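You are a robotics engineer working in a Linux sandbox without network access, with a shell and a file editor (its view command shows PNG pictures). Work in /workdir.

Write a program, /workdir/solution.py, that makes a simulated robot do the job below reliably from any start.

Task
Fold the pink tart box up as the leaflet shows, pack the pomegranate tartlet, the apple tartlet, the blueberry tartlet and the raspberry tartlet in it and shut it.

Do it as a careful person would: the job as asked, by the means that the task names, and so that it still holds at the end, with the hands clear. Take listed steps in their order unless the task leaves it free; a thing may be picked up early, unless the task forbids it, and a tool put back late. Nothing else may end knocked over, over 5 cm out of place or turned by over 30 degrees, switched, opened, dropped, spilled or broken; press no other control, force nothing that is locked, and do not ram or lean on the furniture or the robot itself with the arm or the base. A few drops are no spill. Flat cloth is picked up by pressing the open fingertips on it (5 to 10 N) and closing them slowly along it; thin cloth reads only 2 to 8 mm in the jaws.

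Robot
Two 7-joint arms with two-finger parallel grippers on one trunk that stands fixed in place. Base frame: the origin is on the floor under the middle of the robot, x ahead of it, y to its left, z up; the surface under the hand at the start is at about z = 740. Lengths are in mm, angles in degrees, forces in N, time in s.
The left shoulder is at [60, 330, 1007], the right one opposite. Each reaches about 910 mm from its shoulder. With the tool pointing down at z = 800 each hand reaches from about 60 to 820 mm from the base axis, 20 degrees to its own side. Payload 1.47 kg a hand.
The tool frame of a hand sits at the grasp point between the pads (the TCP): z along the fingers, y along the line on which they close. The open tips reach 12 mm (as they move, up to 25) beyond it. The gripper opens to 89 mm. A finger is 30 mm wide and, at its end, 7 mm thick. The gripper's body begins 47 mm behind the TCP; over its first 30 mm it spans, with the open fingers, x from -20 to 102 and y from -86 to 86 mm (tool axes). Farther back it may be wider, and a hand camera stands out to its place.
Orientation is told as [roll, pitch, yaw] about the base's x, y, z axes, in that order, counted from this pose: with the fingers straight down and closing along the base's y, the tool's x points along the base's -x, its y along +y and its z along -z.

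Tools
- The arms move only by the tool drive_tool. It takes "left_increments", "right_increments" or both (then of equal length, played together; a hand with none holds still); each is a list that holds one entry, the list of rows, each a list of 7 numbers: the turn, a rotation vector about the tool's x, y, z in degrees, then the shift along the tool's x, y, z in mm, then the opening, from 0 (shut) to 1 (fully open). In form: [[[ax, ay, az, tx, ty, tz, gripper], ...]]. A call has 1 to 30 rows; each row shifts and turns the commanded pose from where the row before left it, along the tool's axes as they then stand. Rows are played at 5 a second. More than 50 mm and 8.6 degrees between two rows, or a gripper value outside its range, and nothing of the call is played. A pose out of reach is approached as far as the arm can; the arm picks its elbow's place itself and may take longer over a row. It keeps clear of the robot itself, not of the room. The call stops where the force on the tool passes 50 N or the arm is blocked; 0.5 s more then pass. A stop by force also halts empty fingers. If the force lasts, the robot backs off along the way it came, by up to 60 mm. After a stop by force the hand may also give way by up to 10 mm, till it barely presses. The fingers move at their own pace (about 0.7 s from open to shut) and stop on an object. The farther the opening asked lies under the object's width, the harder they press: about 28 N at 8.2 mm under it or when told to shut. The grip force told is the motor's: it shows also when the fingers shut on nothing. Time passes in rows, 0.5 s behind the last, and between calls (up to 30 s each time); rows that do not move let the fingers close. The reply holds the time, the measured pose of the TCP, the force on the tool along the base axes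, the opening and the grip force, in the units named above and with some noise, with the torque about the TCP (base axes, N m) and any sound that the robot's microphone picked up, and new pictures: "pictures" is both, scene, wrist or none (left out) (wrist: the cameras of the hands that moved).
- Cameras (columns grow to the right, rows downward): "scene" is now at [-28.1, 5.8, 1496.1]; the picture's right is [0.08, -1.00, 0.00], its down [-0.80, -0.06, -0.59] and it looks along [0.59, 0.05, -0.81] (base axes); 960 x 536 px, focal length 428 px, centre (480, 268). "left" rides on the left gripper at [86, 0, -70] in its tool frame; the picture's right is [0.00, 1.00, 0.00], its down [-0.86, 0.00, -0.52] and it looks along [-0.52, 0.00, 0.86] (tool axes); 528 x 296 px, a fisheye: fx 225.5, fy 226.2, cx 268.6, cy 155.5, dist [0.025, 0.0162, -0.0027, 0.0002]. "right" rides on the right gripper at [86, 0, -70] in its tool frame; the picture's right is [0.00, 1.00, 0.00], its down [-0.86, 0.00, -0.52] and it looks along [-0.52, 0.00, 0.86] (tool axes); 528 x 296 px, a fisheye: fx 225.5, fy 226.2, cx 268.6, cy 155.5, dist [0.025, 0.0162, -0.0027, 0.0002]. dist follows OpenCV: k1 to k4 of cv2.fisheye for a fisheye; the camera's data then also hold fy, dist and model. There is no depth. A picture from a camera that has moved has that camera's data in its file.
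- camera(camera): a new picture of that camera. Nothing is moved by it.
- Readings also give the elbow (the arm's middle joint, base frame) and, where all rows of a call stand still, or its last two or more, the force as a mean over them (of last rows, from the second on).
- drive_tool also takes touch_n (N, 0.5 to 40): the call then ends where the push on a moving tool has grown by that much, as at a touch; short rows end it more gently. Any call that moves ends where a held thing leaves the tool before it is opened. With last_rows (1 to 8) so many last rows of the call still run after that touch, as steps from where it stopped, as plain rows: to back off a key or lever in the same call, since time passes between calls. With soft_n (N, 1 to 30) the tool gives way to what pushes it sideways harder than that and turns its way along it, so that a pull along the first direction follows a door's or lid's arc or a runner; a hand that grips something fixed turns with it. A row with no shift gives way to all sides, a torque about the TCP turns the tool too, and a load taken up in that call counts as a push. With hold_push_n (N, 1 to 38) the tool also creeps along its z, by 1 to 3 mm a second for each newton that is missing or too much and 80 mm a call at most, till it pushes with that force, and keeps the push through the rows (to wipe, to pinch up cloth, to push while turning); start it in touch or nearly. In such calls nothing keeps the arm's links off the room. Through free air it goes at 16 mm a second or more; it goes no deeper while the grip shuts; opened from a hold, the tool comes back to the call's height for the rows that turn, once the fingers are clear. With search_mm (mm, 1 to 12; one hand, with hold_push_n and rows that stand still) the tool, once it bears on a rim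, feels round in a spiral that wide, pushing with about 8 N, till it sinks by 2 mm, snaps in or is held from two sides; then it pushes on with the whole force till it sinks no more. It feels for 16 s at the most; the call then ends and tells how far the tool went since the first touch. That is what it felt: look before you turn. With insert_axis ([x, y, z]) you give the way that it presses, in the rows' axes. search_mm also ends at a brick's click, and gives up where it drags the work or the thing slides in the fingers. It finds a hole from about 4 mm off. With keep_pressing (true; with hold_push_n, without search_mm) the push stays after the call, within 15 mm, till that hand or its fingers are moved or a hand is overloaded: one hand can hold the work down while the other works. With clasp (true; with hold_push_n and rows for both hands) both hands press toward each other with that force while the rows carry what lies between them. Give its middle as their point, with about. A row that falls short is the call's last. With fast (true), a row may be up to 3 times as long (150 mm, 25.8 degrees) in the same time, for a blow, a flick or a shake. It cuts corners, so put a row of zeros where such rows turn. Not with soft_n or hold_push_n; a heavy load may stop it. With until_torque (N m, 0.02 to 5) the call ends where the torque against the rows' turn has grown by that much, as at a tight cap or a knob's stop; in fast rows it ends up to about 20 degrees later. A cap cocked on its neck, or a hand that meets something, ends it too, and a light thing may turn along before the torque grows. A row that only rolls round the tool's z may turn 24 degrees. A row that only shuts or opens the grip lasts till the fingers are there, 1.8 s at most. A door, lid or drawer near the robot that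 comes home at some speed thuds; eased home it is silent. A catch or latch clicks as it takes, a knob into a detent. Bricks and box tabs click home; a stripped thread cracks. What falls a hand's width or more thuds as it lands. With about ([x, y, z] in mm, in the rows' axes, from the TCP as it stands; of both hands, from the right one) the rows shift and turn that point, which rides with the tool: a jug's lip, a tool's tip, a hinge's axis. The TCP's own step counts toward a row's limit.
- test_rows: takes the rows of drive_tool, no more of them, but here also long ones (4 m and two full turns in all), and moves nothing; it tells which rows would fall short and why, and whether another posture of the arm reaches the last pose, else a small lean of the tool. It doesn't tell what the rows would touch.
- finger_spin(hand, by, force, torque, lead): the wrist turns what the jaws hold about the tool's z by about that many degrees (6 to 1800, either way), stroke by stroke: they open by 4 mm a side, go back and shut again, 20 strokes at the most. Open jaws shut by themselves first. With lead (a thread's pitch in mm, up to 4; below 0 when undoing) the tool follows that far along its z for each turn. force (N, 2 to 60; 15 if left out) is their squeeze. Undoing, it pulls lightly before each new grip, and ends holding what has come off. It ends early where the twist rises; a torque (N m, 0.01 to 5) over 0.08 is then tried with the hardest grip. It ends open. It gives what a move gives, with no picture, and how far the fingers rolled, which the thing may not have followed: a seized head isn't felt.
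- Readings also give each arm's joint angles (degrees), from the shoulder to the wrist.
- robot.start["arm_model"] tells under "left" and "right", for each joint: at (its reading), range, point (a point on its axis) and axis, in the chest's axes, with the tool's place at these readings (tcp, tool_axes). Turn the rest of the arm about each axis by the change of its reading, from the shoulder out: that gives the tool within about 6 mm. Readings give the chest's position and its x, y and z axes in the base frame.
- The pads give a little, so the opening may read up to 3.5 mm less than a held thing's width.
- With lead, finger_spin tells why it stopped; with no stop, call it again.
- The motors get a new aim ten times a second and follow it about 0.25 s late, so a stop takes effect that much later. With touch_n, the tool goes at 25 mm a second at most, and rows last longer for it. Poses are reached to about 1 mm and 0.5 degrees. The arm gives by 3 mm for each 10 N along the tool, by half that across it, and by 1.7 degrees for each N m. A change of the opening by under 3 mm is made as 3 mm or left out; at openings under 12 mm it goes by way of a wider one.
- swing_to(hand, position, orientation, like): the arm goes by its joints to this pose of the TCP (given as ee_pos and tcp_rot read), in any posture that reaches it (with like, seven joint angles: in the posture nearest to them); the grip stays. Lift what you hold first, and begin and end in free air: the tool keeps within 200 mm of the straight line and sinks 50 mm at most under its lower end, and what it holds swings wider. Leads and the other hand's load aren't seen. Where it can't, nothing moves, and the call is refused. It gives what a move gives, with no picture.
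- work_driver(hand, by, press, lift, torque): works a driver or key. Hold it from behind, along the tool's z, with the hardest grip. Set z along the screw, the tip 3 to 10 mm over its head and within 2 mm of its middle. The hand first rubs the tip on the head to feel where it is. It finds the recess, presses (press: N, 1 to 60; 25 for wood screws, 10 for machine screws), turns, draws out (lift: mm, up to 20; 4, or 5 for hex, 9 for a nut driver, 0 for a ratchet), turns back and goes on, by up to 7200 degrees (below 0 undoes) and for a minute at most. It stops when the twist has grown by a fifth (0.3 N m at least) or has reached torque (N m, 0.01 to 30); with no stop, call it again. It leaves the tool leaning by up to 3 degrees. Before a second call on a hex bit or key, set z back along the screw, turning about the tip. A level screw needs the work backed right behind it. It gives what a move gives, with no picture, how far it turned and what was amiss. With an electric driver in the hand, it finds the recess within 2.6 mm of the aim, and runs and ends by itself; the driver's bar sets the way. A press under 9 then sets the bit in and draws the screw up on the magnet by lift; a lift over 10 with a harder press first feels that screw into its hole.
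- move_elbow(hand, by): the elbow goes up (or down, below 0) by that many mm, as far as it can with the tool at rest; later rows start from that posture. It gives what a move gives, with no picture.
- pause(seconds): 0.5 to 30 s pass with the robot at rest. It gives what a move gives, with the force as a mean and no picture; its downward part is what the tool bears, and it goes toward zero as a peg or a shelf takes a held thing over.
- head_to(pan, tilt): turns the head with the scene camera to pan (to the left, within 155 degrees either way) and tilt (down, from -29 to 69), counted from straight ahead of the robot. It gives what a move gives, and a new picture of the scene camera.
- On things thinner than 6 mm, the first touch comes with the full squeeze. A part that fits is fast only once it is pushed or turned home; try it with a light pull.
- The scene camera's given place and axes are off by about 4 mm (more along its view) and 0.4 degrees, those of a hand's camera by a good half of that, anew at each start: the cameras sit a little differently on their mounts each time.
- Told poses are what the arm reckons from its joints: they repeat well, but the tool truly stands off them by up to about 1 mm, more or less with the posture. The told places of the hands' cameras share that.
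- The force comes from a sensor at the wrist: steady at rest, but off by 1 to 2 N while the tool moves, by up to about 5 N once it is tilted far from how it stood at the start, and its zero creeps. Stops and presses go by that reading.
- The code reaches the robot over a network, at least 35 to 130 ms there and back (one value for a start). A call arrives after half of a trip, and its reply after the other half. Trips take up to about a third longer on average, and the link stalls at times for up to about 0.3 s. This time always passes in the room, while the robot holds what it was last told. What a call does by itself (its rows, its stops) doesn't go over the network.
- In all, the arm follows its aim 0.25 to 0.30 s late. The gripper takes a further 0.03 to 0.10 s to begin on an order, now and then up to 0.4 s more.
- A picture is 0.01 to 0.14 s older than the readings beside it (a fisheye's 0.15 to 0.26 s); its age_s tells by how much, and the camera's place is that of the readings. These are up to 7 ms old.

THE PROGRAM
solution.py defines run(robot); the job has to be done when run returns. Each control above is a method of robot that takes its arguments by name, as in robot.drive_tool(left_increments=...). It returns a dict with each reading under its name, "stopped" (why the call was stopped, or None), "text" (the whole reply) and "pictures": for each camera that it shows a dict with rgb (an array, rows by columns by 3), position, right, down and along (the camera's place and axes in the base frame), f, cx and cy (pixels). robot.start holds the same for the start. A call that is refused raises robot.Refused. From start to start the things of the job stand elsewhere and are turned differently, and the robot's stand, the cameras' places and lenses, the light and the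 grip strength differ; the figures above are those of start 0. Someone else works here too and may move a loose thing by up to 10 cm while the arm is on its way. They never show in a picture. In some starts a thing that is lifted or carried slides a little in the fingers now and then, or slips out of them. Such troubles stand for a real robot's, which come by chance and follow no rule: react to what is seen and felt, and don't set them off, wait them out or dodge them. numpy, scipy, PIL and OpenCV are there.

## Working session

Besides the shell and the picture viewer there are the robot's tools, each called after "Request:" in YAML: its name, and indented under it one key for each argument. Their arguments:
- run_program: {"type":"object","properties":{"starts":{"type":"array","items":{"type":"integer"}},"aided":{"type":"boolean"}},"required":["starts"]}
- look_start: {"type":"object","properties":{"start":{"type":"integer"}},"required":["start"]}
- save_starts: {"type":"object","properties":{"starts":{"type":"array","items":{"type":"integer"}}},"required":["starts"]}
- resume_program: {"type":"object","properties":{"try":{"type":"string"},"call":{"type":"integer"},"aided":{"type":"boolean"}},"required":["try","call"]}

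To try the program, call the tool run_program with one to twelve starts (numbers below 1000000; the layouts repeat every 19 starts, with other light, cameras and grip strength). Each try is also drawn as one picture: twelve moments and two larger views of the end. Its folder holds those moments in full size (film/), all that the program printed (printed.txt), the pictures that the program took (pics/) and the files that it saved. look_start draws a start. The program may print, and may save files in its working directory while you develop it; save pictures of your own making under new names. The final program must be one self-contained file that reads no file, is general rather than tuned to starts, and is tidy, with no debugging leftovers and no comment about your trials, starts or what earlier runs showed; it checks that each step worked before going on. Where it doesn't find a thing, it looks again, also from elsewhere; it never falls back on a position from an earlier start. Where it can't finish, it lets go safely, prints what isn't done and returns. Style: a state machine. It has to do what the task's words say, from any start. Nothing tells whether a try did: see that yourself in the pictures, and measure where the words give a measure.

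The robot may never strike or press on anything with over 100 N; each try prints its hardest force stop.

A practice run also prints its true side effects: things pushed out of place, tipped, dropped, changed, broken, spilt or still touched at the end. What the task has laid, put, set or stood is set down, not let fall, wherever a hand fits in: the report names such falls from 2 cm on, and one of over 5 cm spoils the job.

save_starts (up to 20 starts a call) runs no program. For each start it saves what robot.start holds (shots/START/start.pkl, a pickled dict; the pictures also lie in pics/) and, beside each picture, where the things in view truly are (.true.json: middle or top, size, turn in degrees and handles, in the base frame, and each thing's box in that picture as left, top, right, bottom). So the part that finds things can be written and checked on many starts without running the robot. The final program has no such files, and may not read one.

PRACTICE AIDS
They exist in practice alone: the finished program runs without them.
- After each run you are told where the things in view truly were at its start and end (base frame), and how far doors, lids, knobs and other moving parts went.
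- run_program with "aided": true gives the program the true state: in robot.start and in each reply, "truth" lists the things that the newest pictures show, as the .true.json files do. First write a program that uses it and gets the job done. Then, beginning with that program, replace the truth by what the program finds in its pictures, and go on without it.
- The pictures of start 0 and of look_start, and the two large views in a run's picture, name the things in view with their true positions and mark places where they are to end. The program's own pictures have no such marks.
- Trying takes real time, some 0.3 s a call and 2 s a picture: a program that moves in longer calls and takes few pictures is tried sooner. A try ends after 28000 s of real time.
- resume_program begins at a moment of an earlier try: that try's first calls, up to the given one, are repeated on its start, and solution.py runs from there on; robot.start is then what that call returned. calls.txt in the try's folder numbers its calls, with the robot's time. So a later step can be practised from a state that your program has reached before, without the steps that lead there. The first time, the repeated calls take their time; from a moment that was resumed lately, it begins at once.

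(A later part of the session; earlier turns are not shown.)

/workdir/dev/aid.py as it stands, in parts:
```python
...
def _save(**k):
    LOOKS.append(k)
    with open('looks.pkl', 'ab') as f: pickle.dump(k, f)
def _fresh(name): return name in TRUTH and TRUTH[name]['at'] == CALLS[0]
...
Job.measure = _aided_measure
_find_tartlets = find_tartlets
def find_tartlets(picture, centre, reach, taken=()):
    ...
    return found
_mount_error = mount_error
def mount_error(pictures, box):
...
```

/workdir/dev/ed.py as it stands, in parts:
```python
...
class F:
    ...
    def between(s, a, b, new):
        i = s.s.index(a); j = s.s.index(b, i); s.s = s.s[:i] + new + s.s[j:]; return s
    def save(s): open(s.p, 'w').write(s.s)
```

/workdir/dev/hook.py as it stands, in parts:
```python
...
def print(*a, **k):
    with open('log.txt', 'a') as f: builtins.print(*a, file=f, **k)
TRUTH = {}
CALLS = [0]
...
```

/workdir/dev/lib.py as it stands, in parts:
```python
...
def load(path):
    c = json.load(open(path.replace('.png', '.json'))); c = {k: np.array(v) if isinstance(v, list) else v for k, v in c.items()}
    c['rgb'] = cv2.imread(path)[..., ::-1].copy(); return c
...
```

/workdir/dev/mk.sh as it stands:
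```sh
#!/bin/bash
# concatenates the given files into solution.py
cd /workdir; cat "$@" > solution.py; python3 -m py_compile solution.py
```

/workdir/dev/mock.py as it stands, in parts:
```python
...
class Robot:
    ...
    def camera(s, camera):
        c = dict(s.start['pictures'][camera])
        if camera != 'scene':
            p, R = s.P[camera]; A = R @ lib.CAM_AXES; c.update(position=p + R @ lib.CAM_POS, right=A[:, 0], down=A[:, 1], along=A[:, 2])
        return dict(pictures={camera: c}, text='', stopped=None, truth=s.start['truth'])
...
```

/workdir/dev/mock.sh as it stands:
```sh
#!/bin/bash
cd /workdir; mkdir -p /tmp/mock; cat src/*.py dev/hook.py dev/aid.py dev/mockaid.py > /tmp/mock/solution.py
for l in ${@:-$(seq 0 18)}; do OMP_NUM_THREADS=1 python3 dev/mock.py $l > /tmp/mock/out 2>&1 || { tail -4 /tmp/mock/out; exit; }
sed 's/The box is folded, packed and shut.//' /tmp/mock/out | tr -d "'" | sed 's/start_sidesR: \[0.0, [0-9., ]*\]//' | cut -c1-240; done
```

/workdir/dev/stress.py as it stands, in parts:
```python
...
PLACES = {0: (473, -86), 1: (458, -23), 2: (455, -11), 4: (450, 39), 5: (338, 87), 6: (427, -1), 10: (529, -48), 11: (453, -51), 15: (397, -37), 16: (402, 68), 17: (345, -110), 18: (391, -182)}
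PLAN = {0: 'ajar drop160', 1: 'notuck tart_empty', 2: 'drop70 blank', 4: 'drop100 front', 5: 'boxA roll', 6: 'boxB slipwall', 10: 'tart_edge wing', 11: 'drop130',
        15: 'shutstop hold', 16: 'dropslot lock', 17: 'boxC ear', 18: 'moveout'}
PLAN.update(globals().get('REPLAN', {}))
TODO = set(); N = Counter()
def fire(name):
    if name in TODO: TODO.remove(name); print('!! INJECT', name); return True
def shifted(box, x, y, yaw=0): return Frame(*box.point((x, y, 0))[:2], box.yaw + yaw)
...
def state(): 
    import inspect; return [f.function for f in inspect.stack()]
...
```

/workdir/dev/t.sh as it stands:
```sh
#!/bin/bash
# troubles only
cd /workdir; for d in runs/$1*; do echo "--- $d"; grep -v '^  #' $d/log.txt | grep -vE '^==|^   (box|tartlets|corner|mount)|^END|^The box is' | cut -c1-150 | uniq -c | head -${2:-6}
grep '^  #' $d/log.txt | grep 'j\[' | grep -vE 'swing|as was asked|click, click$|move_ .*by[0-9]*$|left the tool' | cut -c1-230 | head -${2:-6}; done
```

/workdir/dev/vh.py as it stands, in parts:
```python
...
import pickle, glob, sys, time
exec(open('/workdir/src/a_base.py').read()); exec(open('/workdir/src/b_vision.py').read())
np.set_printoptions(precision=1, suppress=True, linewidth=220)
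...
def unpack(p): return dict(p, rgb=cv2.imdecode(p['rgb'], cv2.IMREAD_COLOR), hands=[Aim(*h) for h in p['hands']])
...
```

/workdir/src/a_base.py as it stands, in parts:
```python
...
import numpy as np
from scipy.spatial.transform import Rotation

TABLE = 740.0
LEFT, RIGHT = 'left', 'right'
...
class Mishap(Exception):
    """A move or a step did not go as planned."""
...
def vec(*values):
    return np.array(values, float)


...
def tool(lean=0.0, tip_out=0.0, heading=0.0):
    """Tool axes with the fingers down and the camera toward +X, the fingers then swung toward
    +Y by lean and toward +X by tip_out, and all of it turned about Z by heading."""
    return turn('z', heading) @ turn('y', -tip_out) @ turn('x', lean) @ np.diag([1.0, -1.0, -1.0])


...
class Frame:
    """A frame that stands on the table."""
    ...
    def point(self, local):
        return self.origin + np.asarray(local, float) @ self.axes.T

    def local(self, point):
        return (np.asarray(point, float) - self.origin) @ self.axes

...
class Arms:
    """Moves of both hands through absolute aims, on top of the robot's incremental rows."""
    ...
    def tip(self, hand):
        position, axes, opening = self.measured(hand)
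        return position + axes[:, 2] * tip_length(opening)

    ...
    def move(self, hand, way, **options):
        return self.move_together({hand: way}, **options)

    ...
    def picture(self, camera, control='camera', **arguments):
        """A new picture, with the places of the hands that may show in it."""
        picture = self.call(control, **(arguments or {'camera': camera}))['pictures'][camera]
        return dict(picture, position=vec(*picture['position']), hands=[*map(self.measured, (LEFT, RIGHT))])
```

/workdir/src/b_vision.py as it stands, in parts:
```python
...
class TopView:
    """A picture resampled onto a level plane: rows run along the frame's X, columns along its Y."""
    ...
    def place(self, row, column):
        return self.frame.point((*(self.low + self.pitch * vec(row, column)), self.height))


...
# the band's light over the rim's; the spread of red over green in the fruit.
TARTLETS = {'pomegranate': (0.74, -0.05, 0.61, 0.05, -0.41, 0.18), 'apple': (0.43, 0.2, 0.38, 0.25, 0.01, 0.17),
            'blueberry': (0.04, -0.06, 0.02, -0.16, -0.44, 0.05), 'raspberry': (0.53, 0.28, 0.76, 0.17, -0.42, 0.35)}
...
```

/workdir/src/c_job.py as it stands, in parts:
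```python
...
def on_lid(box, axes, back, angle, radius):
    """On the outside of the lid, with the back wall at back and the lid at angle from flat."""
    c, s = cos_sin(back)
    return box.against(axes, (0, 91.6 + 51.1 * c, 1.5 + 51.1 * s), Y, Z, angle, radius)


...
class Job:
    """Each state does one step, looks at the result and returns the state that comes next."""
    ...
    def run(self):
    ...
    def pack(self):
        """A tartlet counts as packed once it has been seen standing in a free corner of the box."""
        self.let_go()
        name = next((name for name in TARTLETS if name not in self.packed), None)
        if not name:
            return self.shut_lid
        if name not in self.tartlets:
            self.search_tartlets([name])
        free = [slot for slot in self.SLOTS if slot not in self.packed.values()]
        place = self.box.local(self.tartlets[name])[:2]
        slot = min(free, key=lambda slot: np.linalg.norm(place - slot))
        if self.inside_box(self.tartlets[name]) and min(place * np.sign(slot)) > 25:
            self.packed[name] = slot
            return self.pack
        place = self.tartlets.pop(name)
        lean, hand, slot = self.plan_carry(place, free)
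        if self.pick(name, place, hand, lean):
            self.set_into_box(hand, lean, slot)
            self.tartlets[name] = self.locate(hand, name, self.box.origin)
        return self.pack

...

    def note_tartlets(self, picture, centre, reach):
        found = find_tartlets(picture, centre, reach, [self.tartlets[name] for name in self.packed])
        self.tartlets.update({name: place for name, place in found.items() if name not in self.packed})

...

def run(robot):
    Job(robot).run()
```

```bash
cd /workdir && python3 - <<'E'
from dev.ed import F
f=F('src/b_vision.py')
i=f.s.index('TARTLETS = {')
f.s=f.s[:i]+'''TARTLETS = {'pomegranate': (0.73, -0.05, 0.61, 0.05, -0.37, 0.13), 'apple': (0.41, 0.2, 0.36, 0.25, 0.04, 0.11),
            'blueberry': (0.04, -0.08, 0.03, -0.13, -0.4, 0.04), 'raspberry': (0.53, 0.27, 0.72, 0.19, -0.38, 0.3)}


def find_tartlets(picture, centre, reach):
    """Discs of fruit in a yellow rim within reach of centre: the middle of each one's foot, and its looks."""
    size, level = 24, 28
    view = TopView(picture, Frame(*centre[:2]), (-reach - 40,) * 2, (reach + 40,) * 2, 1.5, height=level)
    red, green, blue = cv2.split(np.log(view.rgb))
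    across, along = np.mgrid[-size:size + 1, -size:size + 1] * view.pitch
    radius, direction = np.hypot(across, along), np.arctan2(across, along)
    disc, middle, band, rim, ground = ((low <= radius) & (radius < high)
                                       for low, high in ((0, 17.5), (0, 8), (8, 16), (20, 25), (30, 36)))

    def mean(image, part):
        return cv2.filter2D(image, -1, np.float32(part / part.sum()))

    fruit = np.clip(red - 2 * green + blue, -0.3, 0.6)
    arcs = [mean(green - blue, rim & (np.cos(direction - a) > 0.7)) for a in np.arange(8) * np.pi / 4]
    score = (mean(fruit, disc) - mean(fruit, rim)) * (np.sort(arcs, axis=0)[1] > 0.2)
    score, found = score[size:-size, size:-size].copy(), []
    while score.max() > 0.11:
        column, row = cv2.minMaxLoc(score)[3]
        cv2.circle(score, (column, row), 28, 0, -1)
        patch = np.s_[row:row + 2 * size + 1, column:column + 2 * size + 1]
        rgb = cv2.GaussianBlur(view.rgb[patch], (0, 0), 1)
        warm, yellow = cv2.split(np.log(rgb[..., :2] / rgb[..., 1:]))
        light = np.log(rgb.sum(axis=2))
        looks = vec(*[image[part].mean() for part in (middle, band) for image in (warm, yellow)],
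                    light[band].mean() - light[rim].mean(), warm[disc].std())
        floor = 8 if yellow[ground].mean() > 0.14 else 0  # on the wooden board or not
        ray = view.place(row + size, column + size) - picture['position']
        top = picture['position'] + ray * (1 + (floor + 21 - level) / ray[2])
        if view.seen[patch][rim].mean() > 0.99:
            found.append((vec(top[0], top[1], TABLE + floor), looks))
    return found


def name_tartlets(found, last_seen):
    """Shares the names out by looks, and by how near each tartlet stands to where one was last seen."""
    def doubt(name, place, looks):
        moved = np.linalg.norm((place - last_seen[name])[:2]) if name in last_seen else 50
        return np.linalg.norm(looks - TARTLETS[name]) * np.interp(moved, (15, 25, 120, 150), (0.3, 1, 1, 10))

    names, limit = list(TARTLETS), 0.7
    doubts = np.array([[min(doubt(name, *tartlet), limit) for tartlet in found] for name in names])
    return {names[n]: found[k][0] for n, k in zip(*linear_sum_assignment(doubts)) if doubts[n, k] < limit}
'''
f.save()
F('src/a_base.py').sub('from scipy.spatial', 'from scipy.optimize import linear_sum_assignment\nfrom scipy.spatial').save()
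f=F('src/c_job.py')
f.between('    def note_tartlets', '\n\ndef run(robot)', '''    def note_tartlets(self, picture, centre, reach, expected=None):
        found = name_tartlets(find_tartlets(picture, centre, reach), {**self.tartlets, **(expected or {})})
        self.tartlets.update({name: place for name, place in found.items() if name not in self.packed})

    def locate(self, hand, name, expected):
        self.note_tartlets(self.picture(hand), expected, 130, {name: expected})
        if name not in self.tartlets:
            raise Mishap(f'the {name} tartlet is not where it was')
        return self.tartlets.pop(name)
''')
f.sub("self.locate(hand, name, self.box.origin)", "self.locate(hand, name, self.box.point((*slot, 0)))")
f.save()
f=F('dev/aid.py')
f.between('_find_tartlets = find_tartlets', '_mount_error = ', '''_note_tartlets = Job.note_tartlets
_name_tartlets = name_tartlets
def name_tartlets(found, last_seen):
    named_ = _name_tartlets(found, last_seen); T = {n: TRUTH[n + ' tartlet'] for n in TARTLETS if _fresh(n + ' tartlet')}
    print('   tartlets', len(found), *[f"{n[0]}{p - (0, 0, TABLE)}" + (f"e{(p - T[n]['centre'])[:2]}" if n in T else '') for n, p in named_.items()], 'missing', [n[0] for n in T if n not in named_])
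    return named_
def _nt(self, picture, centre, reach, expected=None):
    T = {n: TRUTH[n + ' tartlet'] for n in TARTLETS if _fresh(n + ' tartlet')}
    _save(kind='tartlets', call=CALLS[0], picture=dict(picture, rgb=cv2.imencode('.png', picture['rgb'])[1], hands=[tuple(h) for h in picture['hands']]), centre=centre, reach=reach, truth=T, last={**self.tartlets, **(expected or {})})
    _note_tartlets(self, picture, centre, reach, expected)
Job.note_tartlets = _nt
''').save()
E
cat dev/mockaid.py
cat > dev/tt.py <<'E'
exec(open('/workdir/dev/vh.py').read())
from collections import Counter
D=pickle.load(open('/tmp/tds.pkl','rb')); N=Counter(); bad=[]; E=[]
for k in D:
    p=unpack(k['picture']); found=find_tartlets(p,k['centre'],k['reach'])
    for mode,last in (('none',{}),('true',{n:vec(*t['centre']) for n,t in k['truth'].items()})):
        for n,q in name_tartlets(found,last).items():
            ok=n in k['truth'] and np.linalg.norm((q-k['truth'][n]['centre'])[:2])<12; N[mode,ok]+=1
            if not ok: bad.append((mode,n[0],k['run'][9:],k['call']))
            else: E.append((*np.abs(q-k['truth'][n]['centre'])[:2], (q[2]>TABLE)!=(k['truth'][n]['centre'][2]>758)))
    N['found']+=len(found)
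print(N,bad,np.max(E,0))
E
python3 dev/tt.py
```

```text
# ---- mock stand-ins: everything turns out as expected
def _m(self, picture, expected, carried=()):
    self.folds.update(expected)
Job.measure = _m
def mount_error(p, b): return np.zeros(6)
EDGE = {5:(204,-203),7:(205,-400),10:(341,-250),11:(305,-250),12:(205,-400),13:(305,-300),14:(305,-352),15:(205,-200),18:(205,-400),0:(305,-350),3:(305,-350),4:(305,-250)}
import sys
def find_table(picture, corner, reach): return vec(*EDGE[int(sys.argv[1])]) if int(sys.argv[1]) in EDGE else _find_table(picture, corner, reach) if reach > 100 else corner
def search_box(*a): b = TRUTH['pink tart box']; return Frame(*b['centre'][:2], b['yaw'])
def fit_box(p, g, f, free=()): return g, f, 0
def find_board(p, b): return np.mean([TRUTH[k + ' tartlet']['centre'] for k in TARTLETS], 0)
PUT = {}
def find_tartlets(p, c, r, t=()): return {k: PUT.get(k, vec(*TRUTH[k + ' tartlet']['centre'][:2], 748)) for k in TARTLETS}
_sib = Job.set_into_box
def _s(self, hand, lean, slot): _sib(self, hand, lean, slot); builtins.print(hand[0].upper() + str(lean), end=' '); PUT[list(TARTLETS)[len(PUT)]] = self.box.point((*slot, 0))
Job.set_into_box = _s
Arms.opening = lambda s, h: 9.8 if 1 < s.reading[h + '_opening'] < 4 else s.reading[h + '_opening']
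Counter({'found': 849, ('true', np.True_): 846, ('none', np.True_): 845, ('none', np.False_): 4, ('true', np.False_): 3}) [('none', 'p', '171', 304), ('none', 'a', '175', 287), ('true', 'r', '175', 287), ('none', 'a', '175', 309), ('true', 'r', '175', 309), ('none', 'a', '175', 331), ('true', 'r', '175', 331)] [3.7 5.8 0. ]
```

```bash
cd /workdir && python3 - <<'E'
from dev.ed import F
F('dev/mockaid.py').sub("def find_tartlets(p, c, r, t=()): return {", "def find_tartlets(p, c, r): return []\ndef name_tartlets(f, l): return {").save()
f=F('dev/stress.py')
f.between('PLAN = {', 'PLAN.update', "PLAN = {0: 'boxshut', 1: 'notuck', 2: '', 4: '', 5: 'boxA roll', 6: 'boxB slipwall', 10: '', 11: '', 15: 'shutstop', 16: 'dropslot', 17: '', 18: 'moveout'}\n")
f.s += '''_wp = Job.work_place
def _w(self, from_edge):
    w = _wp(self, from_edge)
    if 'shut_lid' in state() and 'boxshut' in TODO:
        if 'grip_front' in state(): fire('boxshut')
        return shifted(w, -10, 70, 12)
    return w
Job.work_place = _w
'''
f.save()
E
dev/mock.sh 0 5 10 2>&1 | cut -c1-200; dev/mk.sh src/*.py dev/hook.py dev/aid.py dev/stress.py
```

```text
L10 L10 R10 R10 0 ok 553 257 {} 
R10 R10 R10 R10 5 ok 552 246 {} 
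L10 L10 L16 R14 10 ok 549 259 {} 
```

Request:
run_program:
  starts: [171,172,176,177,186,189]
  aided: true

```text
start 171: the program ran to its end; ended at 670 s after 329 calls; force stops 0; side effects: none; picture: runs/036_start171/film.png
truly, at the start (base frame, mm): pink tart box middle [473.0, -86.0, 741.0], turned -3.0 degrees; pomegranate tartlet middle [685.0, 151.0, 761.0], turned -86.0 degrees; pink tart box inside top [473.0, -84.0, 743.0], turned -3.0 degrees; apple tartlet middle [692.0, 59.0, 761.0], turned -46.0 degrees; blueberry tartlet middle [699.0, -32.0, 761.0], turned -6.0 degrees; raspberry tartlet middle [706.0, -124.0, 761.0], turned 34.0 degrees; pink tart box lid middle [485.0, 143.0, 741.0], turned to 0.0 degrees (shut 90.0, open 0.0); pink tart box right lid wing middle [587.0, 141.0, 741.0], turned to 0.0 degrees (shut 90.0, open 0.0); pink tart box lid flap middle [491.0, 251.0, 741.0], turned to 0.0 degrees (shut 90.0, open 0.0); lolly stick middle [570.0, 360.0, 795.0], turned -90.0 degrees; lolly stick middle [620.0, 360.0, 795.0], turned -90.0 degrees; pink tart box back wall middle [479.0, 31.0, 741.0], turned to -0.0 degrees (shut 90.0, open 0.0); pink tart box left lid wing middle [383.0, 152.0, 741.0], turned to 0.0 degrees (shut 90.0, open 0.0); pink tart box right back ear middle [591.0, 25.0, 741.0], turned to 0.0 degrees (shut 90.0, open 0.0); lolly stick middle [570.0, 405.0, 795.0], turned -90.0 degrees; lolly stick middle [620.0, 405.0, 795.0], turned -90.0 degrees
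truly, at the end (base frame, mm): pink tart box middle [441.0, -197.0, 741.0], turned 0.0 degrees; pomegranate tartlet middle [408.0, -165.0, 756.0], turned -116.0 degrees; pink tart box inside top [441.0, -195.0, 743.0], turned 0.0 degrees; apple tartlet middle [407.0, -234.0, 756.0], turned 25.0 degrees; raspberry tartlet middle [477.0, -164.0, 756.0], turned 56.0 degrees; lolly stick middle [570.0, 405.0, 795.0], turned -90.0 degrees; lolly stick middle [570.0, 360.0, 795.0], turned -90.0 degrees; stand post middle [570.0, 450.0, 793.0], turned -90.0 degrees; lolly stick middle [620.0, 405.0, 795.0], turned -90.0 degrees; lolly stick middle [620.0, 360.0, 795.0], turned -90.0 degrees; yellow mould lid middle [488.0, 372.0, 750.0], turned -90.0 degrees; blue mould lid middle [488.0, 450.0, 750.0], turned -90.0 degrees; red mould lid middle [410.0, 372.0, 750.0], turned -90.0 degrees; stand post middle [620.0, 450.0, 793.0], turned -90.0 degrees; green mould lid middle [410.0, 450.0, 750.0], turned -90.0 degrees; pink tart box wall top middle [442.0, -285.0, 793.0], turned to 87.3 degrees (shut 90.0, open 0.0)
truly, parts that move: pink tart box lid turns from 90 (shut) to 0 (open) degrees: 0 at the start, -2.8 to 92.2 on the way, 92.2 at the end; pink tart box right lid wing turns from 90 (shut) to 0 (open) degrees: 0 at the start, 0 to 141.8 on the way, 91.4 at the end; pink tart box lid flap turns from 90 (shut) to 0 (open) degrees: 0 at the start, 0 to 102.6 on the way, 87.4 at the end; pink tart box back wall turns from 90 (shut) to 0 (open) degrees: -0 at the start, -0 to 90.5 on the way, 90.5 at the end; pink tart box left lid wing turns from 90 (shut) to 0 (open) degrees: 0 at the start, 0 to 131.5 on the way, 89.1 at the end; pink tart box right back ear turns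 from 90 (shut) to 0 (open) degrees: 0 at the start, -37.5 to 160 on the way, 90.1 at the end; pink tart box left back ear turns from 90 (shut) to 0 (open) degrees: 0 at the start, -68.5 to 130.5 on the way, 90.1 at the end; pink tart box left side turns from 90 (shut) to 0 (open) degrees: 0 at the start, 0 to 157.7 on the way, 90 at the end

start 172: the program ran to its end; ended at 835 s after 404 calls; force stops 5, the hardest at 68 N; side effects: none; picture: runs/036_start172/film.png
truly, at the start (base frame, mm): pink tart box middle [458.0, -23.0, 741.0], turned -7.0 degrees; pomegranate tartlet middle [687.0, 161.0, 761.0], turned -92.0 degrees; pink tart box inside top [458.0, -21.0, 743.0], turned -7.0 degrees; apple tartlet middle [683.0, 69.0, 761.0], turned -52.0 degrees; blueberry tartlet middle [680.0, -23.0, 761.0], turned -12.0 degrees; raspberry tartlet middle [676.0, -115.0, 761.0], turned 28.0 degrees; pink tart box lid middle [485.0, 205.0, 741.0], turned to 0.0 degrees (shut 90.0, open 0.0); pink tart box left lid wing middle [384.0, 220.0, 741.0], turned to 0.0 degrees (shut 90.0, open 0.0); pink tart box back wall middle [472.0, 94.0, 741.0], turned to -0.0 degrees (shut 90.0, open 0.0); pink tart box left back ear middle [360.0, 106.0, 741.0], turned to 0.0 degrees (shut 90.0, open 0.0); pink tart box inner wall middle [438.0, -196.0, 741.0], turned to 0.0 degrees (shut 90.0, open 0.0); pink tart box wall top middle [441.0, -168.0, 741.0], turned to -0.0 degrees (shut 90.0, open 0.0); pink tart box front wall middle [444.0, -139.0, 741.0], turned to -0.0 degrees (shut 90.0, open 0.0); pink tart box left front ear middle [333.0, -126.0, 741.0], turned to -0.0 degrees (shut 90.0, open 0.0); pink tart box right lid wing middle [586.0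, 196.0, 741.0], turned to 0.0 degrees (shut 90.0, open 0.0); pink tart box lid flap middle [497.0, 312.0, 741.0], turned to 0.0 degrees (shut 90.0, open 0.0)
truly, at the end (base frame, mm): pink tart box middle [447.0, -160.0, 741.0], turned -2.0 degrees; pomegranate tartlet middle [410.0, -123.0, 756.0], turned -125.0 degrees; pink tart box inside top [447.0, -159.0, 743.0], turned -2.0 degrees; apple tartlet middle [407.0, -194.0, 756.0], turned 13.0 degrees; blueberry tartlet middle [480.0, -197.0, 756.0], turned -81.0 degrees; raspberry tartlet middle [483.0, -124.0, 756.0], turned 53.0 degrees; lolly stick middle [570.0, 410.0, 795.0], turned -90.0 degrees; lolly stick middle [570.0, 455.0, 795.0], turned -90.0 degrees; lolly stick middle [620.0, 410.0, 795.0], turned -90.0 degrees; lolly stick middle [620.0, 455.0, 795.0], turned -90.0 degrees; stand post middle [570.0, 500.0, 793.0], turned -90.0 degrees; yellow mould lid middle [488.0, 422.0, 750.0], turned -90.0 degrees; red mould lid middle [410.0, 422.0, 750.0], turned -90.0 degrees; blue mould lid middle [488.0, 500.0, 750.0], turned -90.0 degrees; stand post middle [620.0, 500.0, 793.0], turned -90.0 degrees; green mould lid middle [410.0, 500.0, 750.0], turned -90.0 degrees
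truly, parts that move: pink tart box lid turns from 90 (shut) to 0 (open) degrees: 0 at the start, -2.8 to 88.1 on the way, 55.1 at the end; pink tart box left lid wing turns from 90 (shut) to 0 (open) degrees: 0 at the start, 0 to 131.1 on the way, 86.9 at the end; pink tart box back wall turns from 90 (shut) to 0 (open) degrees: -0 at the start, -0 to 90.5 on the way, 52.8 at the end; pink tart box left back ear turns from 90 (shut) to 0 (open) degrees: 0 at the start, -68.4 to 127.8 on the way, 86.7 at the end; pink tart box inner wall turns from 90 (shut) to 0 (open) degrees: 0 at the start, 0 to 109.1 on the way, 91.3 at the end; pink tart box wall top turns from 90 (shut) to 0 (open) degrees: -0 at the start, -0 to 98.1 on the way, 87.9 at the end; pink tart box front wall turns from 90 (shut) to 0 (open) degrees: -0 at the start, -0 to 90.5 on the way, 89.4 at the end; pink tart box left front ear turns from 90 (shut) to 0 (open) degrees: -0 at the start, -68.5 to 127.5 on the way, 89.6 at the end

start 176: the program ran to its end; ended at 672 s after 342 calls; force stops 0; side effects: none; picture: runs/036_start176/film.png
truly, at the start (base frame, mm): pink tart box middle [338.0, 87.0, 741.0], turned 3.0 degrees; pomegranate tartlet middle [570.0, 182.0, 761.0], turned -90.0 degrees; pink tart box inside top [338.0, 89.0, 743.0], turned 3.0 degrees; apple tartlet middle [570.0, 90.0, 761.0], turned -50.0 degrees; blueberry tartlet middle [569.0, -2.0, 761.0], turned -10.0 degrees; raspberry tartlet middle [568.0, -94.0, 761.0], turned 30.0 degrees; pink tart box right lid wing middle [429.0, 324.0, 741.0], turned to 0.0 degrees (shut 90.0, open 0.0); pink tart box right back ear middle [444.0, 209.0, 741.0], turned to 0.0 degrees (shut 90.0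, open 0.0); lolly stick middle [470.0, 510.0, 795.0], turned -90.0 degrees; lolly stick middle [520.0, 510.0, 795.0], turned -90.0 degrees; pink tart box lid middle [327.0, 316.0, 741.0], turned to 0.0 degrees (shut 90.0, open 0.0); pink tart box right front ear middle [455.0, -25.0, 741.0], turned to -0.0 degrees (shut 90.0, open 0.0); pink tart box inner wall middle [346.0, -87.0, 741.0], turned to 0.0 degrees (shut 90.0, open 0.0); pink tart box back wall middle [333.0, 205.0, 741.0], turned to -0.0 degrees (shut 90.0, open 0.0); pink tart box wall top middle [345.0, -59.0, 741.0], turned to -0.0 degrees (shut 90.0, open 0.0); lolly stick middle [470.0, 555.0, 795.0], turned -90.0 degrees
truly, at the end (base frame, mm): pink tart box middle [371.0, -47.0, 741.0], turned 1.0 degrees; pomegranate tartlet middle [336.0, -12.0, 756.0], turned 177.0 degrees; pink tart box inside top [371.0, -45.0, 743.0], turned 1.0 degrees; apple tartlet middle [337.0, -91.0, 756.0], turned -42.0 degrees; blueberry tartlet middle [405.0, -85.0, 756.0], turned -87.0 degrees; raspberry tartlet middle [402.0, -16.0, 756.0], turned 53.0 degrees; lolly stick middle [470.0, 510.0, 795.0], turned -90.0 degrees; lolly stick middle [520.0, 510.0, 795.0], turned -90.0 degrees; lolly stick middle [470.0, 555.0, 795.0], turned -90.0 degrees; lolly stick middle [520.0, 555.0, 795.0], turned -90.0 degrees; stand post middle [470.0, 600.0, 793.0], turned -90.0 degrees; yellow mould lid middle [388.0, 522.0, 750.0], turned -90.0 degrees; stand post middle [520.0, 600.0, 793.0], turned -90.0 degrees; drying block middle [495.0, 555.0, 753.0], turned -90.0 degrees; red mould lid middle [310.0, 522.0, 750.0], turned -90.0 degrees; blue mould lid middle [388.0, 600.0, 750.0], turned -90.0 degrees
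truly, parts that move: pink tart box right lid wing turns from 90 (shut) to 0 (open) degrees: 0 at the start, 0 to 143.1 on the way, 92.3 at the end; pink tart box right back ear turns from 90 (shut) to 0 (open) degrees: 0 at the start, -60.6 to 158.8 on the way, 90 at the end; pink tart box lid turns from 90 (shut) to 0 (open) degrees: 0 at the start, -2.8 to 92.4 on the way, 92.4 at the end; pink tart box right front ear turns from 90 (shut) to 0 (open) degrees: -0 at the start, -60.2 to 157.8 on the way, 89.6 at the end; pink tart box inner wall turns from 90 (shut) to 0 (open) degrees: 0 at the start, 0 to 111 on the way, 90 at the end; pink tart box back wall turns from 90 (shut) to 0 (open) degrees: -0 at the start, -0 to 90.5 on the way, 90.5 at the end; pink tart box wall top turns from 90 (shut) to 0 (open) degrees: -0 at the start, -0 to 97.6 on the way, 89.2 at the end; pink tart box lid flap turns from 90 (shut) to 0 (open) degrees: 0 at the start, 0 to 103.9 on the way, 87.2 at the end

start 177: the program ran to its end; ended at 725 s after 355 calls; force stops 0; side effects: none; picture: runs/036_start177/film.png
truly, at the start (base frame, mm): pink tart box middle [427.0, -1.0, 741.0], turned 17.0 degrees; pomegranate tartlet middle [642.0, 79.0, 761.0], turned -88.0 degrees; pink tart box inside top [426.0, 0.0, 743.0], turned 17.0 degrees; apple tartlet middle [644.0, -13.0, 761.0], turned -48.0 degrees; blueberry tartlet middle [647.0, -105.0, 761.0], turned -8.0 degrees; raspberry tartlet middle [650.0, -197.0, 761.0], turned 32.0 degrees; pink tart box lid middle [359.0, 218.0, 741.0], turned to 0.0 degrees (shut 90.0, open 0.0); pink tart box right lid wing middle [455.0, 251.0, 741.0], turned to 0.0 degrees (shut 90.0, open 0.0);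 pink tart box back wall middle [392.0, 111.0, 741.0], turned to -0.0 degrees (shut 90.0, open 0.0); pink tart box right back ear middle [499.0, 143.0, 741.0], turned to 0.0 degrees (shut 90.0, open 0.0); lolly stick middle [520.0, 410.0, 795.0], turned -90.0 degrees; pink tart box inner wall middle [478.0, -168.0, 741.0], turned to 0.0 degrees (shut 90.0, open 0.0); pink tart box left front ear middle [355.0, -147.0, 741.0], turned to -0.0 degrees (shut 90.0, open 0.0); pink tart box wall top middle [470.0, -141.0, 741.0], turned to -0.0 degrees (shut 90.0, open 0.0); pink tart box lid flap middle [327.0, 320.0, 741.0], turned to 0.0 degrees (shut 90.0, open 0.0); pink tart box left lid wing middle [260.0, 191.0, 741.0], turned to 0.0 degrees (shut 90.0, open 0.0)
truly, at the end (base frame, mm): pink tart box middle [428.0, -145.0, 741.0], turned 0.0 degrees; pomegranate tartlet middle [395.0, -113.0, 756.0], turned -168.0 degrees; pink tart box inside top [428.0, -143.0, 743.0], turned 0.0 degrees; apple tartlet middle [394.0, -182.0, 756.0], turned -34.0 degrees; blueberry tartlet middle [464.0, -179.0, 756.0], turned -76.0 degrees; raspberry tartlet middle [463.0, -109.0, 756.0], turned 59.0 degrees; lolly stick middle [520.0, 410.0, 795.0], turned -90.0 degrees; lolly stick middle [520.0, 455.0, 795.0], turned -90.0 degrees; lolly stick middle [570.0, 410.0, 795.0], turned -90.0 degrees; lolly stick middle [570.0, 455.0, 795.0], turned -90.0 degrees; stand post middle [520.0, 500.0, 793.0], turned -90.0 degrees; stand post middle [570.0, 500.0, 793.0], turned -90.0 degrees; yellow mould lid middle [438.0, 422.0, 750.0], turned -90.0 degrees; drying block middle [545.0, 455.0, 753.0], turned -90.0 degrees; blue mould lid middle [438.0, 500.0, 750.0], turned -90.0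 degrees; red mould lid middle [360.0, 422.0, 750.0], turned -90.0 degrees
truly, parts that move: pink tart box lid turns from 90 (shut) to 0 (open) degrees: 0 at the start, -2.8 to 92.6 on the way, 92.6 at the end; pink tart box right lid wing turns from 90 (shut) to 0 (open) degrees: 0 at the start, 0 to 139.9 on the way, 90.7 at the end; pink tart box back wall turns from 90 (shut) to 0 (open) degrees: -0 at the start, -0 to 90.5 on the way, 90.5 at the end; pink tart box right back ear turns from 90 (shut) to 0 (open) degrees: 0 at the start, -39.9 to 160.2 on the way, 90 at the end; pink tart box inner wall turns from 90 (shut) to 0 (open) degrees: 0 at the start, 0 to 111.2 on the way, 91.8 at the end; pink tart box left front ear turns from 90 (shut) to 0 (open) degrees: -0 at the start, -70.5 to 129.4 on the way, 89.6 at the end; pink tart box wall top turns from 90 (shut) to 0 (open) degrees: -0 at the start, -0 to 98 on the way, 87.4 at the end; pink tart box lid flap turns from 90 (shut) to 0 (open) degrees: 0 at the start, 0 to 103.6 on the way, 87.1 at the end

start 186: the program ran to its end; ended at 661 s after 334 calls; force stops 0; side effects: none; picture: runs/036_start186/film.png
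truly, at the start (base frame, mm): pink tart box middle [397.0, -37.0, 741.0], turned -1.0 degrees; pomegranate tartlet middle [595.0, 287.0, 761.0], turned -93.0 degrees; pink tart box inside top [397.0, -35.0, 743.0], turned -1.0 degrees; apple tartlet middle [591.0, 195.0, 761.0], turned -53.0 degrees; blueberry tartlet middle [587.0, 103.0, 761.0], turned -13.0 degrees; raspberry tartlet middle [582.0, 11.0, 761.0], turned 27.0 degrees; pink tart box front wall middle [396.0, -154.0, 741.0], turned to -0.0 degrees (shut 90.0, open 0.0); pink tart box wall top middle [395.0, -183.0, 741.0], turned to -0.0 degrees (shut 90.0, open 0.0); pink tart box right front ear middle [508.0, -156.0, 741.0], turned to -0.0 degrees (shut 90.0, open 0.0); lolly stick middle [520.0, 510.0, 795.0], turned -90.0 degrees; pink tart box inner wall middle [395.0, -212.0, 741.0], turned to -0.0 degrees (shut 90.0, open 0.0); lolly stick middle [470.0, 510.0, 795.0], turned -90.0 degrees; pink tart box right side middle [510.0, -38.0, 741.0], turned to 0.0 degrees (shut 90.0, open 0.0); lolly stick middle [520.0, 555.0, 795.0], turned -90.0 degrees; pink tart box left front ear middle [284.0, -153.0, 741.0], turned to -0.0 degrees (shut 90.0, open 0.0); pink tart box right lid wing middle [502.0, 194.0, 741.0], turned to 0.0 degrees (shut 90.0, open 0.0)
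truly, at the end (base frame, mm): pink tart box middle [384.0, -45.0, 741.0], turned 0.0 degrees; pomegranate tartlet middle [350.0, -9.0, 756.0], turned -132.0 degrees; pink tart box inside top [384.0, -43.0, 743.0], turned 0.0 degrees; apple tartlet middle [350.0, -78.0, 756.0], turned 11.0 degrees; blueberry tartlet middle [419.0, -77.0, 756.0], turned -100.0 degrees; raspberry tartlet middle [420.0, -7.0, 756.0], turned 35.0 degrees; lolly stick middle [470.0, 510.0, 795.0], turned -90.0 degrees; lolly stick middle [520.0, 510.0, 795.0], turned -90.0 degrees; lolly stick middle [470.0, 555.0, 795.0], turned -90.0 degrees; lolly stick middle [520.0, 555.0, 795.0], turned -90.0 degrees; stand post middle [470.0, 600.0, 793.0], turned -90.0 degrees; yellow mould lid middle [388.0, 522.0, 750.0], turned -90.0 degrees; stand post middle [520.0, 600.0, 793.0], turned -90.0 degrees; drying block middle [495.0, 555.0, 753.0], turned -90.0 degrees; red mould lid middle [310.0, 522.0, 750.0], turned -90.0 degrees; blue mould lid middle [388.0, 600.0, 750.0], turned -90.0 degrees
truly, parts that move: pink tart box front wall turns from 90 (shut) to 0 (open) degrees: -0 at the start, -0 to 90.5 on the way, 89.5 at the end; pink tart box wall top turns from 90 (shut) to 0 (open) degrees: -0 at the start, -0 to 98.5 on the way, 86 at the end; pink tart box right front ear turns from 90 (shut) to 0 (open) degrees: -0 at the start, -59 to 158.7 on the way, 89.6 at the end; pink tart box inner wall turns from 90 (shut) to 0 (open) degrees: -0 at the start, -0 to 112.8 on the way, 93.2 at the end; pink tart box right side turns from 90 (shut) to 0 (open) degrees: 0 at the start, 0 to 154.8 on the way, 90.2 at the end; pink tart box left front ear turns from 90 (shut) to 0 (open)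 degrees: -0 at the start, -69.5 to 157.9 on the way, 89.6 at the end; pink tart box right lid wing turns from 90 (shut) to 0 (open) degrees: 0 at the start, 0 to 138.1 on the way, 91 at the end; pink tart box lid flap turns from 90 (shut) to 0 (open) degrees: 0 at the start, 0 to 102.4 on the way, 87.4 at the end

start 189: the program ran to its end; ended at 714 s after 353 calls; force stops 0; side effects: none; picture: runs/036_start189/film.png
truly, at the start (base frame, mm): pink tart box middle [391.0, -182.0, 741.0], turned 17.0 degrees; pomegranate tartlet middle [597.0, 235.0, 761.0], turned -89.0 degrees; pink tart box inside top [390.0, -180.0, 743.0], turned 17.0 degrees; apple tartlet middle [597.0, 143.0, 761.0], turned -49.0 degrees; blueberry tartlet middle [598.0, 51.0, 761.0], turned -9.0 degrees; raspberry tartlet middle [599.0, -41.0, 761.0], turned 31.0 degrees; pink tart box right side middle [498.0, -150.0, 741.0], turned to 0.0 degrees (shut 90.0, open 0.0); pink tart box front wall middle [424.0, -294.0, 741.0], turned to -0.0 degrees (shut 90.0, open 0.0); lolly stick middle [470.0, 310.0, 795.0], turned -90.0 degrees; pink tart box wall top middle [433.0, -322.0, 741.0], turned to -0.0 degrees (shut 90.0, open 0.0); pink tart box right front ear middle [532.0, -263.0, 741.0], turned to -0.0 degrees (shut 90.0, open 0.0); lolly stick middle [520.0, 310.0, 795.0], turned -90.0 degrees; pink tart box left side middle [283.0, -214.0, 741.0], turned to 0.0 degrees (shut 90.0, open 0.0); pink tart box back wall middle [357.0, -69.0, 741.0], turned to -0.0 degrees (shut 90.0, open 0.0); pink tart box inner wall middle [441.0, -349.0, 741.0], turned to 0.0 degrees (shut 90.0, open 0.0); pink tart box right back ear middle [465.0, -38.0, 741.0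], turned to 0.0 degrees (shut 90.0, open 0.0)
truly, at the end (base frame, mm): pink tart box middle [399.0, -243.0, 741.0], turned 0.0 degrees; pomegranate tartlet middle [364.0, -208.0, 756.0], turned -173.0 degrees; pink tart box inside top [399.0, -242.0, 743.0], turned 0.0 degrees; apple tartlet middle [364.0, -280.0, 756.0], turned -45.0 degrees; blueberry tartlet middle [434.0, -275.0, 756.0], turned -89.0 degrees; raspberry tartlet middle [433.0, -209.0, 756.0], turned 46.0 degrees; lolly stick middle [470.0, 355.0, 795.0], turned -90.0 degrees; lolly stick middle [520.0, 355.0, 795.0], turned -90.0 degrees; stand post middle [470.0, 400.0, 793.0], turned -90.0 degrees; lolly stick middle [470.0, 310.0, 795.0], turned -90.0 degrees; stand post middle [520.0, 400.0, 793.0], turned -90.0 degrees; lolly stick middle [520.0, 310.0, 795.0], turned -90.0 degrees; drying block middle [495.0, 355.0, 753.0], turned -90.0 degrees; pink tart box wall top middle [399.0, -332.0, 793.0], turned to 87.1 degrees (shut 90.0, open 0.0); blue mould lid middle [388.0, 400.0, 750.0], turned -90.0 degrees; yellow mould lid middle [388.0, 322.0, 750.0], turned -90.0 degrees
truly, parts that move: pink tart box right side turns from 90 (shut) to 0 (open) degrees: 0 at the start, 0 to 146.8 on the way, 89.8 at the end; pink tart box front wall turns from 90 (shut) to 0 (open) degrees: -0 at the start, -0 to 90.5 on the way, 89.4 at the end; pink tart box wall top turns from 90 (shut) to 0 (open) degrees: -0 at the start, -0 to 98.1 on the way, 87.1 at the end; pink tart box right front ear turns from 90 (shut) to 0 (open) degrees: -0 at the start, -27.9 to 161.9 on the way, 89.6 at the end; pink tart box left side turns from 90 (shut) to 0 (open) degrees: 0 at the start, 0 to 158.9 on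 the way, 90 at the end; pink tart box back wall turns from 90 (shut) to 0 (open) degrees: -0 at the start, -0 to 90.5 on the way, 90.5 at the end; pink tart box inner wall turns from 90 (shut) to 0 (open) degrees: 0 at the start, 0 to 110.8 on the way, 92.1 at the end; pink tart box right back ear turns from 90 (shut) to 0 (open) degrees: 0 at the start, -27.9 to 159.3 on the way, 90 at the end
```

```bash
cd /workdir; dev/t.sh 036 5 | cut -c1-200; grep -A44 'INJECT notuck' runs/036_start172/log.txt | cut -c1-215
```

```text
--- runs/036_start171
      1 !! PLAN boxshut
      1 !! INJECT boxshut
--- runs/036_start172
      1 !! PLAN notuck
      1 !! INJECT notuck
      1 shut_lid: stopped in row 10 (left hand): the force on the tool passed its limit at 63 N (the readings are from after the stop); the commanded pose is 
      1 shut_lid: stopped in row 11 (left hand): the force on the tool passed its limit at 63 N (the readings are from after the stop); the commanded pose is 
      1 shut_lid: stopped in row 10 (left hand): the force on the tool passed its limit at 61 N (the readings are from after the stop); the commanded pose is 
  #323 t665 drive L [ 15.   49.7 121.6] F[0.1 3.2 3.8] o0.0/14.5 e1268 j[82, 21, -46, 119, 70, 43, -12] stopped in row 10 (left hand): the force on the tool passed its limit at 63 N (the readings are 
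  #338 t697 drive L [ 15.9  46.4 123.5] F[-1.5  3.3  3.4] o0.0/14.2 e1264 j[66, 21, -28, 114, 63, 42, -8] stopped in row 11 (left hand): the force on the tool passed its limit at 63 N (the readings ar
  #359 t742 drive L [ 12.3  49.1 122.2] F[0.4 2.9 3.9] o0.0/14.5 e1270 j[84, 20, -47, 121, 71, 43, -12] stopped in row 10 (left hand): the force on the tool passed its limit at 61 N (the readings are 
  #374 t773 drive L [ 13.6  47.  121.6] F[0.4 3.  2. ] o0.0/13.9 e1268 j[62, 19, -23, 116, 62, 39, -8] stopped in row 10 (left hand): the force on the tool passed its limit at 60 N (the readings are f
  #395 t818 drive L [ 13.2  47.2 122.2] F[0.1 3.6 3.2] o0.0/14.1 e1272 j[78, 19, -41, 120, 69, 41, -12] stopped in row 10 (left hand): the force on the tool passed its limit at 68 N (the readings are 
--- runs/036_start176
      1 !! PLAN boxA roll
      1 !! INJECT roll
      1 roll_front: injected stop
      1 !! INJECT boxA
--- runs/036_start177
      1 !! PLAN slipwall boxB
      1 !! INJECT slipwall
      1 fold_flap: injected slip
      1 !! INJECT boxB
--- runs/036_start186
      1 !! PLAN shutstop
      1 !! INJECT shutstop
      1 shut_lid: injected stop
--- runs/036_start189
      1 !! PLAN moveout
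      1 !! INJECT moveout
      1 pack: left hand out of reach, approached as far as the arm can: row 14 (row 14: the arm is stretched; short by 9.0 mm and 0.0 degrees)
      1 pack: stopped in row 6 (right hand): the held thing left the tool; the commanded pose is now the measured one
  #237 t510 drive L [150.6 -32.   54.2] F[ 1.2  1.4 -0.1] o47.6/1.5 e1021 j[53, 77, -10, 22, 9, 69, 5] left hand out of reach, approached as far as the arm can: row 14 (row 14: the arm is stretched; s
  #242 t518 drive L [141.3 -22.1 158.2] F[1.1 1.1 0.9] o62.4/0.0 e1070 j[52, 68, -5, 23, 3, 77, 5] left hand out of reach, approached as far as the arm can: row 2 (row 2: the arm is stretched; short b
!! INJECT notuck
  #309 t620 drive L [ 1.8 53.5 54.4] F[-0.8 -0.2  9. ] o85.9/0.1 e1253
  #310 t623 drive R [  0.2 -62.3  98. ] F[-0.2  0.2 -0.1] o0.0/15.5 e1303
  #311 t625 drive L [ 2.  54.7 44.8] F[-3.   4.4 12.5] o84.5/0.0 e1249 R [  0.9 -54.4  60. ] F[-2.4 -0.6  7.3] o0.0/15.2 e1298
  #312 t631 pause
  #313 t633 drive L [  0.8  54.4 216.5] F[0.4 0.5 0.5] o88.8/0.0 e1290
  #314 t637 drive L [ 25.3 541.  260.1] F[0.2 0.2 0.7] o88.8/0.0 e1297
== check_lid t637 #314
== finish t637 #314
  #315 t639 drive R [  0.1 -55.3 218.1] F[-0.   0.2 -0.3] o0.0/15.3 e1303
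  #316 t642 drive R [  30.4 -305.3  260.1] F[0.2 0.1 0. ] o0.0/14.6 e1304
   box [ 437.2 -149.8] -1.3 m5 err [-5.8 -3.8] -0.3 tilt 0 back=53 lid=48 flap=96
== shut_lid t642 #317
  #318 t652 drive R [-39.1 -99.6 196.3] F[ 0.2 -0.1  0. ] o0.0/15.4 e1272
   box [ 441.4 -144. ] -0.7 m2 err [-1.6  2. ] 0.3 tilt 0 back=59 lid=39/53 flap=96/32
  #320 t656 drive R [  0.2 -97.6  37.5] F[-0.1 -0.4 -0.3] o0.0/15.4 e1268
  #321 t658 drive L [ -0.1 359.2 250.2] F[0.5 0.3 0.5] o0.0/14.4 e1286
  #322 t663 drive L [  0.5  73.  201.1] F[ 0.6 -0.1  0.6] o0.0/15.0 e1295
  #323 t665 drive L [ 15.   49.7 121.6] F[0.1 3.2 3.8] o0.0/14.5 e1268 j[82, 21, -46, 119, 70, 43, -12] stopped in row 10 (left hand): the force on the tool passed its limit at 63 N (the readings are from after the 
shut_lid: stopped in row 10 (left hand): the force on the tool passed its limit at 63 N (the readings are from after the stop); the commanded pose is now the measured one
== recover t665 #323
  #324 t667 drive L [ 12.8  80.8 165.2] F[0.3 0.1 0.4] o0.0/14.6 e1289
  #325 t668 drive R [   2.6 -155.9   74.9] F[-0.4 -0.  -0.1] o0.0/14.8 e1281
  #326 t669 drive R [   2.7 -155.4  109. ] F[-0.3  0.3  0. ] o0.0/14.9 e1292
  #327 t670 drive L [ 13.8  80.6 220.3] F[0.5 0.4 0.4] o0.0/14.1 e1297
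  #328 t673 drive L [ 21.5 544.  260. ] F[ 0.  -0.3  0.4] o0.0/14.9 e1286
  #329 t675 drive R [   2.6 -156.1  250.8] F[ 0.1  0.3 -0.1] o0.0/15.4 e1300
  #330 t677 drive R [ -38.7 -100.6  246.5] F[0.3 0.1 0.1] o0.0/16.0 e1270
   box [ 450.2 -160.2] -3.2 m6 err [-0.8  1.8] -0.2 tilt 0 back=54 lid=54/55 flap=96/32
== shut_lid t677 #331
  #332 t683 drive R [ -39.2 -103.4  196.2] F[ 0.1 -0.2  0.2] o0.0/15.3 e1276
   box [ 450.2 -159. ] -3.0 m1 err [-0.8  3. ] 0.0 tilt 0 back=56 lid=49/55 flap=96/32
  #334 t687 drive R [  0.  -98.9  38. ] F[-0.1  0.5  0. ] o0.0/15.2 e1264
  #335 t689 drive L [ -0.5 360.3 249.4] F[-0.   0.7  0.5] o0.0/14.0 e1277
  #336 t690 move_ L [ -0.5 359.5 249.5] F[-0.1 -0.   0.6] o0.0/15.1 e1300 j[48, -15, -43, 126, 21, 65, -6] by27
  #337 t695 drive L [  1.   73.7 202.8] F[0.6 0.3 0.7] o0.0/14.2 e1289
  #338 t697 drive L [ 15.9  46.4 123.5] F[-1.5  3.3  3.4] o0.0/14.2 e1264 j[66, 21, -28, 114, 63, 42, -8] stopped in row 11 (left hand): the force on the tool passed its limit at 63 N (the readings are from after th
shut_lid: stopped in row 11 (left hand): the force on the tool passed its limit at 63 N (the readings are from after the stop); the commanded pose is now the measured one
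== recover t697 #338
  #339 t699 drive L [ 15.2  76.8 166.8] F[0.5 0.  0.5] o0.0/15.6 e1282
  #340 t700 drive R [   3.2 -157.6   75.1] F[-0.4  0.2 -0.2] o0.0/15.0 e1277
  #341 t701 drive R [   3.  -157.6  109.2] F[-0.3 -0.   0.2] o0.0/14.8 e1290
  #342 t702 drive L [ 14.9  77.1 219.9] F[0.4 0.3 0.2] o0.0/14.7 e1291
  #343 t706 drive L [ -9.  557.5 261.1] F[0.1 0.2 0.4] o0.0/14.6 e1297
  #344 t708 drive R [   2.8 -158.1  250.6] F[-0.5  0.2 -0.1] o0.0/15.0 e1299
```

```bash
cd /workdir && grep -A22 'INJECT shutstop' runs/036_start186/log.txt | grep -v '^  #' | cut -c1-160; grep -B3 -A16 'held thing left the tool; the commanded' runs/036_start189/log.txt | cut -c1-170 | tail -32; sed -n 320,324p runs/036_start172/calls.txt | cut -c1-150
cat > /tmp/probe.py <<'E'

def run(robot):
    arms = Arms(robot); box = Frame(443, -146, -1)
    def show(tag):
        T = {t['name'][14:]: t.get('now') for t in (lambda t: t['things'] if isinstance(t, dict) else t)(robot.camera(camera='scene')['truth']) if 'now' in t}
        print(tag, box.local(arms.tip(LEFT)).round(), arms.reading['left_ft_force'], arms.reading['right_ft_force'], {k: v for k, v in T.items() if k in ('lid', 'back wall', 'lid flap', 'left lid wing', 'right lid wing')})
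    pusher = lambda angle: tool(-np.interp(angle, (100, 155), (45, 32)))
    for a in (105, 119, 133, 140, 147, 151):
        arms.move(LEFT, [on_lid(box, pusher(a), 89, a, 79)] * 3, step=15); show(a)
E
cat src/a_base.py src/b_vision.py src/c_job.py /tmp/probe.py > solution.py
```

```text
!! INJECT shutstop
shut_lid: injected stop
== recover t601 #308
   box [383.8 -43.7] 0.1 m1 err [-0.2  0.3] 0.1 tilt 0 back=45 lid=35
== shut_lid t616 #318
   box [384.  -43.5] 0.0 m1 err [0.  0.5] 0.0 tilt 0 back=47 lid=33
  #321 t648 drive R [37.  36.  57.2] F[ 0.3 -0.3 -0.2] o47.6/3.4 e1273
   box [ 398.7 -243. ] -0.4 m1 err [-0.3  1. ] -0.4 tilt 0
  #323 t649 drive R [36.9 35.1 20. ] F[ 0.2 -0.2 -0.4] o47.6/2.9 e1272
  #324 t651 drive R [36.7 35.7  6.1] F[ 0.4 -0.4  0. ] o47.6/1.8 e1269 j[-60, 23, 68, 149, -49, 20, 6] stopped in row 6 (right hand): the held thing left the tool; the co
pack: stopped in row 6 (right hand): the held thing left the tool; the commanded pose is now the measured one
== recover t651 #324
  #325 t652 drive R [36.7 35.8  6. ] F[ 0.1 -0.4  0.6] o47.6/3.0 e1269 j[-60, 23, 68, 149, -49, 20, 6] stopped in row 1 (right hand): the force on the tool changed by as 
  #326 t654 drive R [36.3 35.5  8.6] F[ 0.2 -0.2 -0.2] o62.1/0.2 e1269
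  #327 t655 drive R [29.3 29.1 63.3] F[ 0.3 -0.1 -0.3] o62.1/0.0 e1275
  #328 t656 drive R [ 29.7  28.9 109.6] F[ 0.2 -0.1 -0.1] o62.1/0.0 e1263
  #329 t658 drive R [ 29.3  29.2 250.1] F[ 0.2 -0.3 -0.3] o62.1/0.0 e1246
  #330 t660 drive R [-18.1 -60.3 246.8] F[ 0.3 -0.4 -0.1] o0.0/20.8 e1208
  #331 t661 move_ R [-17.9 -60.2 246.8] F[ 0.3 -0.2 -0.2] o0.0/20.4 e1246 j[-158, 46, 167, 151, -15, 60, 18] by41
   box [ 399.8 -243.3] -0.1 m3 err [0.8 0.7] -0.1 tilt 0
== pack t661 #332
  #333 t665 drive R [139.9 341.4 226.5] F[ 0.2 -0.2 -0.3] o0.0/21.1 e1246
   tartlets 0 missing ['p', 'a', 'b', 'r']
  #335 t667 drive R [140.2 191.  226.6] F[ 0.4 -0.2 -0.3] o0.0/20.8 e1293
   tartlets 1 r[ 434.4 -211.5    0. ]e[ 1.4 -0.5] missing ['p', 'a', 'b']
== pack t667 #336
== shut_lid t667 #336
320 655.8 s drive_tool
321 658.2 s drive_tool
322 662.8 s drive_tool
323 665.4 s drive_tool
324 666.6 s drive_tool
```

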